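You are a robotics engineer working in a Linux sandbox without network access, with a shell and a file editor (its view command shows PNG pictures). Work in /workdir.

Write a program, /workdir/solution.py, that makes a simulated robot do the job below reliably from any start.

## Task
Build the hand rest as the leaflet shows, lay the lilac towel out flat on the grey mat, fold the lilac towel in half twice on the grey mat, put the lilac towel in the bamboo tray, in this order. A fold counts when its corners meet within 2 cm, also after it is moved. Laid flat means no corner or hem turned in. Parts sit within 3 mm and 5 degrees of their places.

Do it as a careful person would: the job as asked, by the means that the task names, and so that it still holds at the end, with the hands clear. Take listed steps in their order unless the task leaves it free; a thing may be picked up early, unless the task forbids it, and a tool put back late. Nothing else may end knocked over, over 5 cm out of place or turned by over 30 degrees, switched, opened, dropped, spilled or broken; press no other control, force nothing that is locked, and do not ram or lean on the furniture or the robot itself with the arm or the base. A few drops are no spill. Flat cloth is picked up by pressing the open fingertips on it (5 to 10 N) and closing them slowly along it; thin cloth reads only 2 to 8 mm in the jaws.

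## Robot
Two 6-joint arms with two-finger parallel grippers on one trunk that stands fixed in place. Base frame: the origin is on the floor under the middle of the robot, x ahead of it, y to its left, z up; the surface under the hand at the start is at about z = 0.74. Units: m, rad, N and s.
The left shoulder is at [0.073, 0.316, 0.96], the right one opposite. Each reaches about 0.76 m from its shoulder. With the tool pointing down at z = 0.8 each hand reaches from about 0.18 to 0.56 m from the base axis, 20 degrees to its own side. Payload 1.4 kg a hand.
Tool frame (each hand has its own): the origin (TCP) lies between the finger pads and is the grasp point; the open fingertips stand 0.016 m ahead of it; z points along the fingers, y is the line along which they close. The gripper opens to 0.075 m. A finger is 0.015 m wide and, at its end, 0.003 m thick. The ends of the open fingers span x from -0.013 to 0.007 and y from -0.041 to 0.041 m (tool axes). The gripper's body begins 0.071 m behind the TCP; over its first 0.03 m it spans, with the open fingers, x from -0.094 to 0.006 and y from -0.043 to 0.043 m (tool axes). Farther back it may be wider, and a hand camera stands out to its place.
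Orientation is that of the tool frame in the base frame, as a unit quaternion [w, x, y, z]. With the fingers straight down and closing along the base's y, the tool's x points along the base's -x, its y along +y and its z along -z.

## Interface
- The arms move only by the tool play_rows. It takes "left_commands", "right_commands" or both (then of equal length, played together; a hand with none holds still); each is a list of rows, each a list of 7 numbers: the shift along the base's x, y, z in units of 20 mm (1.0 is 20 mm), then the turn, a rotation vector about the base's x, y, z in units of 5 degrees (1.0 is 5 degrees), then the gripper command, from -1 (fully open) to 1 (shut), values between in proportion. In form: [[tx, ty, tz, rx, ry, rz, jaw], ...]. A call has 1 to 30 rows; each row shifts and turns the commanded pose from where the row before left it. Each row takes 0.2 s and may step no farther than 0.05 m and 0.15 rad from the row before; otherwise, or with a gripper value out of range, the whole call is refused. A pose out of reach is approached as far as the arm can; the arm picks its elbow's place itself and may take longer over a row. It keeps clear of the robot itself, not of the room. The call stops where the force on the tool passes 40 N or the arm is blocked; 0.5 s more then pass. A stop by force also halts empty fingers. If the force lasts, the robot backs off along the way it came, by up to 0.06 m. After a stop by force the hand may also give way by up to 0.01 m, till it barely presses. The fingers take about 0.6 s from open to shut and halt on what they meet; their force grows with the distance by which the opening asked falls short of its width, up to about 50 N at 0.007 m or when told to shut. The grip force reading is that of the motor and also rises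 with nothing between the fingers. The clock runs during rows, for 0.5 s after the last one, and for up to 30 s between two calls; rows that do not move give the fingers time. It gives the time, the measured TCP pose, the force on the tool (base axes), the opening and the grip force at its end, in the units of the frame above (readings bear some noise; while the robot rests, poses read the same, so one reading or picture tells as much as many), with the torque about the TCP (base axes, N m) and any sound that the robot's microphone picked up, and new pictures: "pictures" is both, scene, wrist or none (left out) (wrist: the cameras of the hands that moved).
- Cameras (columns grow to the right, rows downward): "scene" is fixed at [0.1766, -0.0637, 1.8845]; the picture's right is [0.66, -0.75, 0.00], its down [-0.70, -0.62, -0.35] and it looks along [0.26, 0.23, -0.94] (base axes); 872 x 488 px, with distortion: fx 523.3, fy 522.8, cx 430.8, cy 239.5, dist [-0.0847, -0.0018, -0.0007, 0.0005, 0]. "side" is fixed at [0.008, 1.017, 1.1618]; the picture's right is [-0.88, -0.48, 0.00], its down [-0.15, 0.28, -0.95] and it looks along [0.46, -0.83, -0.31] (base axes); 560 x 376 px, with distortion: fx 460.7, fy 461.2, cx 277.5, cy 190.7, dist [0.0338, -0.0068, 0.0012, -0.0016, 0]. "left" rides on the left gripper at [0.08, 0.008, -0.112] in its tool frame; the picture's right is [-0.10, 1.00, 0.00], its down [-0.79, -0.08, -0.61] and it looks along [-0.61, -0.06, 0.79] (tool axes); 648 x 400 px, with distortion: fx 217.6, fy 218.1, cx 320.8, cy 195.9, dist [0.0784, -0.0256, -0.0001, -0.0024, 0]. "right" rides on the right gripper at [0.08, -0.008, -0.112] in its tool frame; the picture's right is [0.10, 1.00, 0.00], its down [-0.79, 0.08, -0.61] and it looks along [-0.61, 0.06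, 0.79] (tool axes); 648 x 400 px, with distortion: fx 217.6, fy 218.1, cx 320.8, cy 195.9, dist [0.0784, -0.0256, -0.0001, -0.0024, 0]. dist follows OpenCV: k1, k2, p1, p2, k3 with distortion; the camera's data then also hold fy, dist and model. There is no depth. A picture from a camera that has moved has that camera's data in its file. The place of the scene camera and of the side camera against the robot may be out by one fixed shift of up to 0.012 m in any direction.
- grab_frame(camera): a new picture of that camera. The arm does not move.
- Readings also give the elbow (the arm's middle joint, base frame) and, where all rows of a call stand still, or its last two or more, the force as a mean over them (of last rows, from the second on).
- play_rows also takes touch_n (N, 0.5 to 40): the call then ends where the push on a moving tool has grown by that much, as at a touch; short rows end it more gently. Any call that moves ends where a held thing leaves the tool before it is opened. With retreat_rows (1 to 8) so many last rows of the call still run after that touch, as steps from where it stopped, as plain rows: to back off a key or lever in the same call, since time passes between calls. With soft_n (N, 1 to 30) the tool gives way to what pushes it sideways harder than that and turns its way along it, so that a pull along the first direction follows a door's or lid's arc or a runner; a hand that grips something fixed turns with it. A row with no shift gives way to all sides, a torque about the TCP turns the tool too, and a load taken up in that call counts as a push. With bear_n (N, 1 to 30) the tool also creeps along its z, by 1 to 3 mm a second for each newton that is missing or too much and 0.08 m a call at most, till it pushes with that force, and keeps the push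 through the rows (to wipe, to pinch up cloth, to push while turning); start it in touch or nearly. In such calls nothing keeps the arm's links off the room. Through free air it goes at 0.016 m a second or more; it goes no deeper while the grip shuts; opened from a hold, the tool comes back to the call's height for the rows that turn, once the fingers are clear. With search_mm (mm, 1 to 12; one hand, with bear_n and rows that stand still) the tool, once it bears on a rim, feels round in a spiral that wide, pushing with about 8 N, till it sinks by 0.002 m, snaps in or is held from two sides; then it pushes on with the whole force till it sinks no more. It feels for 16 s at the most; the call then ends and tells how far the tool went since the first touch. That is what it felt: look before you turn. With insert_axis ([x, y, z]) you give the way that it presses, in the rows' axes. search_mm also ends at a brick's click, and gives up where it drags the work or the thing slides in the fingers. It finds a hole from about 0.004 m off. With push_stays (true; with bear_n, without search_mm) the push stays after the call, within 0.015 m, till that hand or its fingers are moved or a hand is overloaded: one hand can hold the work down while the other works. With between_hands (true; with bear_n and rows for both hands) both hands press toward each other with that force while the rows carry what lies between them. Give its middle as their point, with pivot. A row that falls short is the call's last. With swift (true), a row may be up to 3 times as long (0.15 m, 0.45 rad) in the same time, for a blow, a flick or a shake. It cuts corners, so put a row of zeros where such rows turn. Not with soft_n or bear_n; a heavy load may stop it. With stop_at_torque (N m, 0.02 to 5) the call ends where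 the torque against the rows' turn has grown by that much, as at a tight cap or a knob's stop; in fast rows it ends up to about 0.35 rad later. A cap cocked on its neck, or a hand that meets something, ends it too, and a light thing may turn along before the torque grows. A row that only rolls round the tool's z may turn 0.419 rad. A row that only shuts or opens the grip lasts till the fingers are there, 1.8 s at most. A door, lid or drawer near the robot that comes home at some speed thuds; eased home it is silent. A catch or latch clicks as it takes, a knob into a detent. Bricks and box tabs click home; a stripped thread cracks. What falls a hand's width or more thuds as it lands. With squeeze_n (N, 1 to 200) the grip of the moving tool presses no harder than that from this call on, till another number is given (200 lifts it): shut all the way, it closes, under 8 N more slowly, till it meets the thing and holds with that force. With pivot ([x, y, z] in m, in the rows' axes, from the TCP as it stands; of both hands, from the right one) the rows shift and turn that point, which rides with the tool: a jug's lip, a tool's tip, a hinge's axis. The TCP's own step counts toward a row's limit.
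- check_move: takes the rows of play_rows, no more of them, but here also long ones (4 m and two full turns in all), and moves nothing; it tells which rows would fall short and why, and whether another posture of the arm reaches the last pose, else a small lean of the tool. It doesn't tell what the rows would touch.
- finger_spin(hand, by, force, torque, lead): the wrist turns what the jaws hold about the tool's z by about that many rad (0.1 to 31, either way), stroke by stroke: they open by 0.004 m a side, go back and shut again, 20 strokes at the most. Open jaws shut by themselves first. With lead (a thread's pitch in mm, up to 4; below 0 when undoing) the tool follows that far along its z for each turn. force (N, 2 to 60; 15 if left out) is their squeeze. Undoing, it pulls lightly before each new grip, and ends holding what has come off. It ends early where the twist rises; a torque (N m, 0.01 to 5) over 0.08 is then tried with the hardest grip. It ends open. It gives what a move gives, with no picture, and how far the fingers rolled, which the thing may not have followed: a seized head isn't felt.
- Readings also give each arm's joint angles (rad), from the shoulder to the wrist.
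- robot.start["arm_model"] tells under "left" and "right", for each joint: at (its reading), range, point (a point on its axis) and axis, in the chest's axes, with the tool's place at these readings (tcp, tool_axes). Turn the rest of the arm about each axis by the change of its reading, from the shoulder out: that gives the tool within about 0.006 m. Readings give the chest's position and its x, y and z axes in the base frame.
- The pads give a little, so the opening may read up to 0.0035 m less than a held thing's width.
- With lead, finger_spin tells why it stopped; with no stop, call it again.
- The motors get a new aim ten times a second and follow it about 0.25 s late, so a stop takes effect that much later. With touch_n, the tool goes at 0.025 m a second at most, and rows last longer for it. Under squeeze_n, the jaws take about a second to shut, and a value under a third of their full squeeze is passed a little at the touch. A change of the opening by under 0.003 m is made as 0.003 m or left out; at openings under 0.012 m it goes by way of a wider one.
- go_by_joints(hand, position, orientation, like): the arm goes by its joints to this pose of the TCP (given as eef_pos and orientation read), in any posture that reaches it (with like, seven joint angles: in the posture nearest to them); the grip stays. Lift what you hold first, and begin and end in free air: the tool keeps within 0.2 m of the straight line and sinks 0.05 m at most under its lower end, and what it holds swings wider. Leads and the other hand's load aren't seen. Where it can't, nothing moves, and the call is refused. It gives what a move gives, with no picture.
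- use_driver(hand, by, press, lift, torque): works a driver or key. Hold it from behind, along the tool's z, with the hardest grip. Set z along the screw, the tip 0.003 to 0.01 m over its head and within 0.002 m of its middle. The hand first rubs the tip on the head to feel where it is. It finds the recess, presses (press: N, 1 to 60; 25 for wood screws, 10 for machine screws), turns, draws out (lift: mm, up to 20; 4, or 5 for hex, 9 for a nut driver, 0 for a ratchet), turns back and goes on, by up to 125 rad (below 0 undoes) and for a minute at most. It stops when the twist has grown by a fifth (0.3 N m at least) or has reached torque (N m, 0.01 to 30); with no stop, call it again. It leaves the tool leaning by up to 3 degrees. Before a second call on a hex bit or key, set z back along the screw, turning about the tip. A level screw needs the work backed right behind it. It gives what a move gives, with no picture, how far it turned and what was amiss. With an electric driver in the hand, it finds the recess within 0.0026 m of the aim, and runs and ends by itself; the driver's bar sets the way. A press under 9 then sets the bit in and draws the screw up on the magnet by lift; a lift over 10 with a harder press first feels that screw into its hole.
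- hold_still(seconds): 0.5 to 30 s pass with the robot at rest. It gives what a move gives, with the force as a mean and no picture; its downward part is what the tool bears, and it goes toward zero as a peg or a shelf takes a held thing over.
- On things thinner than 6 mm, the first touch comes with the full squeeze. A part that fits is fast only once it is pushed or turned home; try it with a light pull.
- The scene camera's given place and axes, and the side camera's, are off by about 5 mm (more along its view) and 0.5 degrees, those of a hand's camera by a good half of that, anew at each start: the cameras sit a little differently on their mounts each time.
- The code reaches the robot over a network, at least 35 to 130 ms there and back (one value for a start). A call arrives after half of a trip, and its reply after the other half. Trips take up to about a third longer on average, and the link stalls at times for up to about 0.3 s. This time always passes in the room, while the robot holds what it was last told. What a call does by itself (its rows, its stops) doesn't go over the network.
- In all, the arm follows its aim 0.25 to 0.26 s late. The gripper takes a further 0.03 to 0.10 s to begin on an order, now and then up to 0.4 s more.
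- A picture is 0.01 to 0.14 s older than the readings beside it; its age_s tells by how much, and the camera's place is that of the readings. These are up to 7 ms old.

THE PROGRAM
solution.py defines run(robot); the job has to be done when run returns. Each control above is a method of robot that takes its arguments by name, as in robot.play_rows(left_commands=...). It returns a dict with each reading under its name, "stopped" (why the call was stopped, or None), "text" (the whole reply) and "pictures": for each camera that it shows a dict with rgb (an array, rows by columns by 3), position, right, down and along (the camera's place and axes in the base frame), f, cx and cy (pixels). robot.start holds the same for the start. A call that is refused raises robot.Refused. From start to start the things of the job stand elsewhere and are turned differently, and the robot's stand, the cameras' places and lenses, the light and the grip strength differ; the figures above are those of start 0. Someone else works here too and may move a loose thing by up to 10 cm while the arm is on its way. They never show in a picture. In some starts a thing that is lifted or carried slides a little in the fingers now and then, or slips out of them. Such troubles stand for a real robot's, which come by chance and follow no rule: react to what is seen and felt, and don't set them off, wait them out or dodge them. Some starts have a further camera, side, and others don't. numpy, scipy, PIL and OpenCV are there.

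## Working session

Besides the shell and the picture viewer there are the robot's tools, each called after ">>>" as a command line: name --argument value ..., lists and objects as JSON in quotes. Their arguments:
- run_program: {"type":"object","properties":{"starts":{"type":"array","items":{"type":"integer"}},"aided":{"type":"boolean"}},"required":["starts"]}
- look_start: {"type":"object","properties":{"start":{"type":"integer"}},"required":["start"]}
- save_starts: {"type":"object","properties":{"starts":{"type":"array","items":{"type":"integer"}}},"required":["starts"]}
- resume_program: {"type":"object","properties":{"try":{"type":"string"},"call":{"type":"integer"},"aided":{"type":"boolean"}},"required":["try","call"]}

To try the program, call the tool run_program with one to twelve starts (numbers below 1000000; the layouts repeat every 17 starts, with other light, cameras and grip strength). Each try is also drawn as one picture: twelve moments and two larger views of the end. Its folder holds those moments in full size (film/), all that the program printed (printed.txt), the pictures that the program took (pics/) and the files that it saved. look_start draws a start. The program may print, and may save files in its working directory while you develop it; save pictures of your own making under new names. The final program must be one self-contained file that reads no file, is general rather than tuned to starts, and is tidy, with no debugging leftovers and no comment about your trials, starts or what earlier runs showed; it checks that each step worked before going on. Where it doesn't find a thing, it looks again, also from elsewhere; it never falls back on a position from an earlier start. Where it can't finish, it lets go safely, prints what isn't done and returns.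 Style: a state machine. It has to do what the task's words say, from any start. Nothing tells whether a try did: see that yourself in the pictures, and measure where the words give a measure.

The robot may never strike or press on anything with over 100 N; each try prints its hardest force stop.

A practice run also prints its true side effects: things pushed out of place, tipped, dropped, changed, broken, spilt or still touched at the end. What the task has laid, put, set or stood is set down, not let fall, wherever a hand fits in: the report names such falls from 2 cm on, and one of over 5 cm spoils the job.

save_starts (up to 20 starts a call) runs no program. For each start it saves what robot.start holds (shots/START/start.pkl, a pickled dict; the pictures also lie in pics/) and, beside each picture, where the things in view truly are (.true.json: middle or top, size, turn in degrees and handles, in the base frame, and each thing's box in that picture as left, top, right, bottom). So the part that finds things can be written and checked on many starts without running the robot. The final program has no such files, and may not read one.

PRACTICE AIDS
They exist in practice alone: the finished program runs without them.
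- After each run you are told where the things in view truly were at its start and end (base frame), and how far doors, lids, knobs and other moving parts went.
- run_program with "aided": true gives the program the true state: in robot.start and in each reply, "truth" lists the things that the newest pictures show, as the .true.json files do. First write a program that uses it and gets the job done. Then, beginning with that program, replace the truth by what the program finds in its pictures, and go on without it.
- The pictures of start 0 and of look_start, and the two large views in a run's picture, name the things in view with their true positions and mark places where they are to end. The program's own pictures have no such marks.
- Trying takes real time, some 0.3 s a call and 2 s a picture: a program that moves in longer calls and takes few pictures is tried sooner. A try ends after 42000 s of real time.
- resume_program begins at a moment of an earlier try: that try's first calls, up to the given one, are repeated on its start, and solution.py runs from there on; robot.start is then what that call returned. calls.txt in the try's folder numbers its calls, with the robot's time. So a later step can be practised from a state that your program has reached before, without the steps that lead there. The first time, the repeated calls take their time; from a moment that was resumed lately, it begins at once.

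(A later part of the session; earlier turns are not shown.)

```bash
cd /workdir && head -48 runs/081_start71/log.txt | cut -c1-190; cat src/55_transfer.py
```

```text
== find_the_mat call 0 t=0.0 real=0
== calibrate_arms call 2 t=5.0 real=7
[23] cal left 10 0.942 0.975
[44] cal right 10 0.942 0.983
== survey_parts call 44 t=70.2 real=79
   s1 ([False, False, False], [1, 1, 1])
     T st foot(636 432 749)y78t0 cushion(489 509 760)y64t0 (379 393 772)t0 (337 410 772)t0 (383 560 772)t0
== move_cushion_aside call 45 t=70.2 real=84
[47] share cushion 1 (3 5 -0)
[47] cushion <490.8 511.5 759.7 | 0.1 -0.2 63.7> 1 plan(from <488.1 506.6 760.0 | 0.0 -0.0 63.7> to <484.5 242.3 760.0 | 0.0 0.0 48.7> lift 0.012 cost 0.05 w 0.053)
[48] cushion s2 l p=(473 476 808) w=75.1
     T st foot(636 432 749)y78t0 cushion(489 509 760)y64t0 (379 393 772)t0 (337 410 772)t0 (383 560 772)t0
[53] took s3 l p=(488 511 745) w=50.8
     T st foot(636 432 749)y78t0 cushion(489 509 760)y63t0 (379 393 772)t0 (337 410 772)t0 (383 560 772)t0
== survey_parts call 62 t=95.4 real=117
   s4 ([False, False, False], [1, 1, 1])
     T st foot(636 432 749)y78t0 cushion(483 241 761)y49t0 (379 393 772)t0 (337 410 772)t0 (383 560 772)t0
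== place_foot call 64 t=99.7 real=124
[66] share foot 0.43 (23 -2 -21)
[66] trouble s4
     T st foot(630 487 749)y79t0 cushion(483 241 761)y49t0 (379 393 772)t0 (337 410 772)t0 (383 560 772)t0
place foot: the foot is not where it was
== recover call 66 t=105.1 real=129
== survey_parts call 67 t=109.8 real=132
   s5 ([False, False, False], [1, 1, 1])
     T st foot(626 532 749)y79t0 cushion(483 241 761)y49t0 (379 393 772)t0 (337 410 772)t0 (383 560 772)t0
== fit_post call 68 t=109.8 real=135
[68] trouble s5
     T st foot(626 532 749)y79t0 cushion(483 241 761)y49t0 (379 393 772)t0 (337 410 772)t0 (383 560 772)t0
fit post: there is no way to take a post to the foot
== recover call 68 t=109.8 real=153
== survey_parts call 68 t=109.8 real=153
   s6 ([False, False, False], [1, 1, 1])
     T st foot(626 532 749)y79t0 cushion(483 241 761)y49t0 (379 393 772)t0 (337 410 772)t0 (383 560 772)t0
== fit_post call 69 t=109.8 real=167
[69] trouble s6
     T st foot(626 532 749)y79t0 cushion(483 241 761)y49t0 (379 393 772)t0 (337 410 772)t0 (383 560 772)t0
fit post: there is no way to take a post to the foot
== recover call 69 t=109.8 real=184
== survey_parts call 69 t=109.8 real=184
   s7 ([False, False, False], [1, 1, 1])
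     T st foot(626 532 749)y79t0 cushion(483 241 761)y49t0 (379 393 772)t0 (337 410 772)t0 (383 560 772)t0
== fit_post call 70 t=109.8 real=197
[70] trouble s7
     T st foot(626 532 749)y79t0 cushion(483 241 761)y49t0 (379 393 772)t0 (337 410 772)t0 (383 560 772)t0
fit post: there is no way to take a post to the foot
== recover call 70 t=109.8 real=203
== survey_parts call 70 t=109.8 real=203
# ---------------------------------------------------------------------------------------------
# Moving rigid parts
# ---------------------------------------------------------------------------------------------

LIFTS = (0.004, 0.012, 0.035, 0.06, 0.09, 0.12)
Grip = collections.namedtuple("Grip", "cost tool opening width lifts", defaults=[LIFTS[1:]])
Plan = collections.namedtuple("Plan", "cost thing grip goal lift")
NUDGES = np.vstack([0 * X, 0.0035 * arc(np.array([0, 3, 1, 4, 2, 5]) * np.pi / 3),
                    0.007 * arc(np.array([0, 4, 2, 6, 1, 5, 3, 7]) * np.pi / 4)])


def clearance(points, boxes):
    """The least distance from the points to any of the boxes."""
    return min([np.linalg.norm(np.maximum(np.abs(solid.own(points)) - size / 2, 0), axis=1).min()
                for solid, size in boxes], default=1.0)


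def box_points(size):
    return np.array(list(itertools.product(*[np.linspace(-s / 2, s / 2, 2 + int(s / 0.02)) for s in size])))


def way_between(start, goal, lift, count=9):
    """A thing's places from over its start to over its goal, all at the height of the lift."""
    level = max(start.middle[2] + lift, goal.middle[2] + min(lift, 0.015))
    steps = [start.toward(goal, share) for share in np.linspace(0, 1, count)]
    return [step.raised(level - step.middle[2]) for step in steps]


def plan_transfer(hand, size, choices, goals, boxes):
    """The cheapest way to take a thing by one of the (thing, grip) choices to one of the (cost, place) goals."""
    shape = box_points(size)

    def fits(tool, opening, margin):
        points = tool.points(hand_shape(opening))
        return hand.reaches(*tool) and points[:, 2].min() > TABLE_Z + 0.001 and clearance(points, boxes) > margin

    def stands_at(place, grip, opening, margin):
        return all(fits(place.raised(height).carrying(grip.tool), opening, margin) for height in (0.0, 0.05))

    def passes(plan, margin):
        way = way_between(plan.thing, plan.goal, plan.lift, 17)
        return (stands_at(plan.goal, plan.grip, plan.grip.width + 0.016, margin)
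                and all(clearance(step.points(shape), boxes) > margin + 0.003 for step in way[2:-2])
                and all(fits(step.carrying(plan.grip.tool), plan.grip.width, margin + 0.003) for step in way))

    plans = []
    for margin, penalty in ((0.01, 0.0), (0.002, 0.5)):
        takes = [(thing, grip) for thing, grip in choices if stands_at(thing, grip, grip.opening, margin)]
        for (thing, grip), (cost, goal) in itertools.product(takes, goals):
            cost += penalty + grip.cost + 0.04 * np.arccos(np.clip(np.sum(thing.axes * goal.axes) / 2 - 0.5, -1, 1))
            plans += [(Plan(cost + 4 * lift, thing, grip, goal, lift), margin) for lift in grip.lifts]
    return next((plan for plan, margin in sorted(plans, key=lambda pair: pair[0].cost) if passes(plan, margin)), None)


class Load:
    """A part on its way in a hand; offset is where the tool is in the part's own frame."""

    def __init__(self, hand, plan, name):
        self.hand, self.plan, self.name, self.offset = hand, plan, name, plan.grip.tool
        self.origin = plan.thing

    def __enter__(self):
        return self

    def __exit__(self, kind, *_):
        """Whatever went wrong, a part that is still in the hand is set down where it was taken."""
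        if kind and self.hand.opening == 0.0:
            with contextlib.suppress(Trouble):
                self.check()
                self.go([self.place.raised(0.02)] + way_between(self.origin, self.plan.goal, self.plan.lift)[::-1],
                        speed=0.12)
                self.lower(self.origin, 0.01)
            self.release()

    @property
    def place(self):
        return self.hand.pose.carrying(self.offset.relative(Solid.level(0 * X)))

    def seen_at(self, place):
        self.offset = place.relative(self.hand.pose)

    def check(self):
        if abs(self.hand.width - self.plan.grip.width) > 0.008:
            raise Trouble("the %s is not in the hand" % self.name)

    def hover(self, place, *points):
        """The picture from the open hand round this place of the part, drawn back till the points show."""
        tool = place.carrying(self.offset)
        behind = max([tool.own(point)[0] - 0.07 for point in points] + [0.0])
        back = at_height(tool.axes[:, 0], 0.0)
        self.hand.opening = self.plan.grip.opening
        for share in np.linspace(1, 0, 5):
            position = tool.middle + back * share * behind / (back @ back)
            if self.hand.reaches(position, tool.axes, 0.05):
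                break
        self.hand.travel(position, tool.axes)
        return self.hand.look()

    def take(self, thing, height, squeeze):
        """Goes down round the part from just above it and closes the jaws."""
        hand, tool = self.hand, thing.carrying(self.offset)
        hand.settle(*tool.raised(height))
        for _ in range(2):
            hand.move(*tool, touch_n=5)
            if hand.position[2] < tool.middle[2] + 0.003:
                break
        if hand.position[2] > tool.middle[2] + 0.006:
            raise Trouble("the fingers met something over the %s" % self.name)
        hand.grip(0.0, squeeze_n=squeeze)
        hand.rig.note("took")
        self.origin = thing
        self.check()

    def go(self, places, **options):
        stopped = self.hand.rig.follow({self.hand.side: [place.carrying(self.offset) for place in places]}, **options)
        self.check()
        return stopped

    def carry(self, goal):
        """Lifts the part and takes it to over its goal."""
        way = way_between(self.plan.thing, goal, self.plan.lift)
        shift = at_height(self.place.middle - way[0].middle, 0.0)
        way = [step.nudged(np.r_[shift * share, 0, 0, 0]) for step, share in zip(way, np.linspace(1, 0, len(way)))]
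        for places, speed in ((way[:1], 0.1), (way[1:], 0.15)):
            if self.go(places, speed=speed) and norm(self.place.middle - places[-1].middle) > 0.012:
                raise Trouble("the %s was stopped on its way" % self.name)

    def lower(self, goal, height):
        """Lowers the part from this height over its goal till it touches; gives how far above the goal that is."""
        self.hand.settle(*goal.raised(height).carrying(self.offset))
        self.go([goal.raised(-0.01)], touch_n=4)
        return self.place.middle[2] - goal.middle[2]

    def press(self, goal, force, **options):
        """Pushes the part down with this force; gives how far above its goal it then is."""
        self.hand.rig.play({self.hand.side: [row_for(0 * X, 0 * X, 0.0)] * 6}, bear_n=force, insert_axis=[0, 0, -1],
                           **options)
        self.check()
        return self.place.middle[2] - goal.middle[2]

    def fit_into(self, seat, depth, aside, sight=lambda seat: seat):
        """Pushes the part home in a seat so deep; sight(seat) finds the seat anew from just above it.

        The part is first set on the rim beside the seat, so that how far it sinks is known by feel."""
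        rim = seat.raised(depth).nudged(np.r_[aside, 0, 0, 0])
        self.lower(rim, 0.012)
        rim_height = self.press(rim, 6) + 0.0015
        if not -0.009 < rim_height < 0.015:
            raise Trouble("the %s did not meet its seat" % self.name)
        self.seen_at(self.place.raised(-rim_height))
        self.hand.rig.log("rim", rim_height)
        for nudge in NUDGES:
            self.go([self.place.raised(0.008), seat.raised(depth + 0.012)], speed=0.08, rest=1)
            seat = sight(seat)
            aim = Solid(seat.points(nudge), seat.axes)
            self.lower(aim, depth + 0.005)
            high = self.press(aim, 7)
            if high < depth - 0.004:
                high = self.press(aim, 16)
            self.hand.rig.log("pressed", high, self.place.middle - seat.middle)
            self.hand.rig.note("pressed")
            if -0.008 < high < 0.002:
                return self.release()
        raise Trouble("the %s would not go home" % self.name)

    def release(self):
        self.hand.grip(min(self.plan.grip.opening, self.plan.grip.width + 0.016), rows=4)
        self.hand.rig.follow({self.hand.side: self.hand.over(*self.hand.pose)[:3]}, speed=0.12)
```

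```bash
cd /workdir && cat src/57_assembly.py
```

```text
# ---------------------------------------------------------------------------------------------
# Building the hand rest
# ---------------------------------------------------------------------------------------------

OFF_MAT = 0.12
SPINS = np.arange(0, 2 * np.pi, np.pi / 10)


def tips_at(point, axes):
    """The tool with the lowest corner of its fingertips at the point's height, and their middle over the point."""
    ends = np.array([[-0.011, 0, TIP], [0.007, 0, TIP]]) @ axes.T
    return Solid(point - at_height(ends.mean(0), ends[:, 2].min()), axes)


def foot_grips():
    """Across the foot's middle; or, only to slide it, by the middle hole and an end hole or a long side."""
    for half, tilt in itertools.product((0.0, np.pi), np.arange(0.0, 0.6, 0.05)):
        yield Grip(0.5 * tilt + 0.1, tips_at(-0.004 * UP, tool_axes(half, tilt)), OPEN, 0.069, LIFTS)
        for (across, opening, width), sign in itertools.product(((X, 0.067, 0.051), (Y, 0.041, 0.027)), (1, -1)):
            point = at_height(sign * across * (opening / 2 + 0.0015), FOOT[2] / 2 - 0.008)
            tool = tips_at(point, tool_axes(heading(across) - np.pi / 2 + half, tilt))
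            yield Grip(0.5 * abs(tilt - 0.1) + 0.1 * across[1], tool, opening, width, LIFTS[:1])


def post_grip(tilt, below=0.012):
    return Grip(tilt, Solid((POST_LENGTH / 2 - below) * UP + 0.003 * -X, tool_axes(0.0, tilt)), 0.046, 0.021)


def cushion_grips():
    """Across the cushion's middle, where it has no leaning to tip in the fingers."""
    for tilt in np.arange(0.0, 0.6, 0.05):
        axes = tool_axes(0.0, tilt)
        yield Grip(tilt, Solid(-0.003 * X + 0.002 * UP, axes), OPEN, 0.053)


def spine(middles, yaw, size):
    """Points along the middle line of a long part, for each of its places."""
    return middles[:, None] + np.linspace(-0.5, 0.5, 9)[:, None] * (size[0] - 0.7 * size[1]) * bearing(yaw)[:2]


def least_on(bench, field, middles, yaw, size):
    """The least that a field of distances leaves beside a long part, for each of its places."""
    return sample(field, bench.chart.cells(spine(middles, yaw, size))).min(1) - 0.55 * size[1]


def spot_costs(hand, bench, middles, yaw, size, off_mat):
    """What speaks against these places for a long part: being near the mat, or too far or too near for the arm."""
    outward = middles - SHOULDER[hand.side][:2]
    crowding = np.maximum(0, off_mat - least_on(bench, bench.off_mat, middles, yaw, size))
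    return (100 * crowding ** 2 + 15 * np.maximum(0, np.linalg.norm(outward, axis=1) - 0.44)
            + 8 * np.maximum(0, 0.28 - spine(middles, yaw, size)[..., 0].min(1))
            + 0.1 * np.abs(wrap(yaw - np.arctan2(outward[:, 1], outward[:, 0]), np.pi)))


def spots_for(hand, bench, thing, size, room, off_mat, sliding=False):
    """The best free place for a long part at each turn, with its cost; when sliding, with a free way there."""
    middles, spots = bench.chart.points[::4, ::4].reshape(-1, 2), []
    shift = middles - thing.middle[:2]
    for twist in np.linspace(-np.pi / 2, np.pi / 2, 13):
        free = least_on(bench, room, middles, thing.yaw + twist, size)
        cost = (spot_costs(hand, bench, middles, thing.yaw + twist, size, off_mat) + 10 * (free < 0.012)
                + 12 * np.maximum(0, 0.03 - free) + 0.3 * np.linalg.norm(shift, axis=1))
        for share in np.linspace(0.2, 0.85, 5) if sliding else []:
            cost += 10 * (least_on(bench, room, middles - (1 - share) * shift, thing.yaw + share * twist, size) < 0.005)
        if cost.min() < 10:
            spots.append((cost.min(), Solid.level(at_height(middles[cost.argmin()], thing.middle[2]), thing.yaw + twist)))
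    return spots


def foot_spots(hand, bench, sliding, *gone):
    return spots_for(hand, bench, bench.foot, FOOT, bench.room((bench.foot, FOOT), *gone), OFF_MAT, sliding)


def foot_cost(hand, bench, foot):
    return spot_costs(hand, bench, foot.middle[None, :2], foot.yaw, FOOT, OFF_MAT)[0]


def cushion_is_in_the_way(hand, bench):
    """Whether the foot would find a much better place if the cushion were gone."""
    now, then = (min([cost for cost, _ in foot_spots(hand, bench, False, *gone)], default=10.0)
                 for gone in ([], [(bench.cushion, CUSHION)]))
    return then < min(now, foot_cost(hand, bench, bench.foot)) - 0.4


def plan_foot(hand, bench):
    """A move that takes the foot to a place clearly better for building and for the towel; None if there is none."""
    here = foot_cost(hand, bench, bench.foot)
    spots = [(cost, spot) for sliding in (True, False) for cost, spot in foot_spots(hand, bench, sliding)
             if cost < here - 0.3]
    return plan_transfer(hand, FOOT, [(bench.foot, grip) for grip in foot_grips()], spots, bench.obstacles(bench.foot))


def seen_again(fit, view, guess, name):
    solid, share = fit_about(fit, view, guess)
    LOG("share", name, share, solid.middle - guess.middle)
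    if share < 0.62:
        raise Trouble("the %s is not where it was" % name)
    return solid


def move_foot(hand, plan):
    with Load(hand, plan, "foot") as load:
        foot = seen_again(fit_foot, load.hover(plan.thing.raised(0.024)), plan.thing, "foot")
        hand.rig.log("foot", foot, plan)
        load.take(foot, 0.018, 25 if plan.lift < 0.01 else 200)
        load.seen_at(Solid(at_height(load.place.middle, plan.thing.middle[2]), foot.axes))
        load.carry(plan.goal)
        hand.rig.note("carried")
        load.lower(plan.goal, min(plan.lift, 0.008))
        load.release()


def take_post(load, bench, post):
    """Looks at the post again from above and takes it."""
    others = [other for other in bench.posts + bench.seated() if other is not post]
    seen = post_near(load.hover(load.plan.thing.raised(0.05)), post, others)
    load.hand.rig.log("post", seen, load.plan)
    if seen is None or stands(seen) != stands(post) or norm(seen.middle - post.middle) > 0.025:
        raise Trouble("the post is not where it was")
    twist = 0.0 if stands(post) else wrap(heading(seen.axes[:, 2]) - heading(post.axes[:, 2]), np.pi)
    seen = Solid(seen.middle, turn(twist * UP) @ load.plan.thing.axes)
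    load.take(seen, 0.034, 40)
    load.seen_at(seen)


def standing_grips(hand, post):
    radial = azimuth(hand.side, post.middle)
    return [(post.spun(radial + spin), post_grip(tilt)._replace(cost=tilt + 0.05 * abs(wrap(spin))))
            for spin in SPINS for tilt in np.arange(0.0, 0.65, 0.1)]


def lying_grips(post):
    """Across a lying post by either end, with the tool leaning along it one way or the other."""
    for half, tilt in itertools.product((0.0, np.pi), np.arange(-0.65, 0.8, 0.05)):
        thing = Solid(post.middle, turn(half * UP) @ post.axes)
        lying = lying_post(post.middle[:2], 0.0, post.middle[2] - POST[0] / 2)
        tool = tips_at(lying.middle + [0.012 * np.sign(-tilt), 0.0, -0.008], tool_axes(0.0, tilt))
        yield thing, Grip(0.3 * abs(tilt), lying.relative(tool), 0.046, 0.021)


def post_spots(hand, bench, post):
    """A few free places for a post that are in easy reach, with their costs."""
    room, points = bench.room((post, POST))[::4, ::4].ravel(), bench.chart.points[::4, ::4].reshape(-1, 2)
    cost = (10 * np.maximum(0, 0.06 - room) + 3 * np.abs(np.linalg.norm(points - SHOULDER[hand.side][:2], axis=1) - 0.37)
            + np.linalg.norm(points - post.middle[:2], axis=1) + 10 * (room < 0.025))
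    for _ in range(8):
        best = cost.argmin()
        if cost[best] < 10:
            yield cost[best], points[best]
        cost = np.where(np.linalg.norm(points - points[best], axis=1) < 0.05, np.inf, cost)


def stand_post_up(hand, bench, post):
    """Stands a fallen post on its end; if it lies badly for that, lays it where that can be done."""
    choices, spots = list(lying_grips(post)), list(post_spots(hand, bench, post))
    upright = [(cost, standing_post(place).spun(spin).spun(half, Y))
               for cost, place in spots for spin in SPINS[::2] for half in (0.0, np.pi)]
    across = [(cost, lying_post(place, azimuth(hand.side, place) + sign * np.pi / 2))
              for cost, place in spots for sign in (1, -1)]
    plan = (plan_transfer(hand, POST, choices, upright, bench.obstacles(post))
            or plan_transfer(hand, POST, choices, across, bench.obstacles(post)))
    if plan is None:
        raise Trouble("there is no way to pick a fallen post up")
    with Load(hand, plan, "post") as load:
        take_post(load, bench, post)
        load.carry(plan.goal)
        load.lower(plan.goal, 0.01)
        hand.rig.note("stood")
        load.release()


def behind_posts(view, posts):
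    """The view with what these posts hide blanked out."""
    view = view.standing(view.position, view.axes)
    for post in posts:
        view.hidden = view.hidden | grown(post_pixels(view, post), 2)
    return view


def fit_one_post(hand, bench, post):
    """Takes a standing post and pushes it home in an empty hole."""
    empty = [hole for hole, filled in zip(HOLES, bench.filled) if not filled]
    hole = max(empty, key=lambda hole: norm(bench.foot.points(hole) - post.middle))
    seat = Solid.level(seated_post(bench.foot, hole).middle, azimuth(hand.side, bench.foot.points(hole)))
    plan = plan_transfer(hand, POST, standing_grips(hand, post),
                         [(0.1 * abs(wrap(spin)), seat.spun(spin)) for spin in SPINS], bench.obstacles(post))
    if plan is None:
        raise Trouble("there is no way to take a post to the foot")

    def sight(seat):
        view = hand.look()
        held = fit_post(view, load.place, IN_HAND, on_wood=False)[0]
        foot = seen_again(fit_foot, behind_posts(view, [held] + bench.seated()),
                          bench.foot.nudged(np.r_[seat.middle - plan.goal.middle, 0, 0, 0]), "foot")
        found = Solid(seated_post(foot, hole).middle, seat.axes)
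        held, share = fit_post(view, held.raised(found.middle[2] - seat.middle[2]), IN_HAND, on_wood=False)
        hand.rig.log("over", foot, load.place.relative(held), share)
        hand.rig.note("over")
        if norm((held.middle - load.place.middle)[:2]) > 0.007:
            raise Trouble("the post has turned in the fingers")
        load.seen_at(Solid(held.middle, load.place.axes))
        return found

    with Load(hand, plan, "post") as load:
        take_post(load, bench, post)
        aside = bench.foot.axes[:, 1] * np.copysign(0.016, bench.foot.own(SHOULDER[hand.side])[1])
        load.carry(plan.goal.nudged(np.r_[aside + HOLE_DEPTH * UP, 0, 0, 0]))
        load.fit_into(plan.goal, HOLE_DEPTH, aside, sight)


def plan_cushion(hand, bench, goals):
    """The load of the cushion for one of the goals; a hand that must lean across it rolls it as it closes."""
    choices = [(bench.cushion.spun(half).spun(roll, X).raised(0.03 * abs(roll)),
                grip._replace(cost=grip.cost + 1.5 * abs(roll)))
               for half in (0.0, np.pi) for roll in np.arange(-0.35, 0.36, 0.07) for grip in cushion_grips()]
    plan = plan_transfer(hand, CUSHION, choices, goals, bench.obstacles(bench.cushion))
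    if plan is None:
        raise Trouble("there is no way to move the cushion")
    return Load(hand, plan, "cushion")


def take_cushion(load, bench):
    view = load.hover(load.plan.thing.raised(0.06), *bench.cushion.points(BOX_CORNERS * CUSHION))
    cushion = seen_again(fit_cushion, view, bench.cushion, "cushion")
    load.hand.rig.log("cushion", cushion, 1.0, load.plan)
    load.hand.rig.note("cushion", load.hand)
    thing = cushion.carrying(bench.cushion.relative(load.plan.thing))
    load.take(thing, 0.04, 45)
    along = thing.axes[:, 0]
    load.seen_at(load.place.nudged(np.r_[along * (along @ (thing.middle - load.place.middle)), 0, 0, 0]))


def shelve_cushion(hand, bench):
    """Sets the cushion down on the mat for the time being."""
    room = np.where(bench.off_mat < 0.02, bench.room((bench.cushion, CUSHION)), 0.0)
    spots = spots_for(hand, bench, bench.cushion, CUSHION, room, -1.0)
    with plan_cushion(hand, bench, [(cost, spot.spun(half)) for cost, spot in spots for half in (0.0, np.pi)]) as load:
        take_cushion(load, bench)
        load.carry(load.plan.goal)
        load.lower(load.plan.goal, 0.008)
        load.release()


def fit_the_cushion(hand, bench):
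    """Takes the cushion and pushes its sockets home over the posts."""
    with plan_cushion(hand, bench, [(0.0, seated_cushion(bench.foot).spun(half)) for half in (0.0, np.pi)]) as load:
        goal = load.plan.goal
        view = load.hover(goal.raised(SOCKET_DEPTH + 0.004), *bench.foot.points(BOX_CORNERS * FOOT))
        foot = seen_again(fit_foot, behind_posts(view, bench.seated()), bench.foot, "foot")
        hand.rig.log("foot", foot)
        hand.rig.note("foot", hand)
        seat = seated_cushion(foot).carrying(seated_cushion(bench.foot).relative(goal))
        take_cushion(load, bench)
        aside = 0.015 * seat.axes[:, 1]
        load.carry(seat.nudged(np.r_[aside + SOCKET_DEPTH * UP, 0, 0, 0]))
        hand.rig.note("carried")
        load.fit_into(seat, SOCKET_DEPTH, aside)
```

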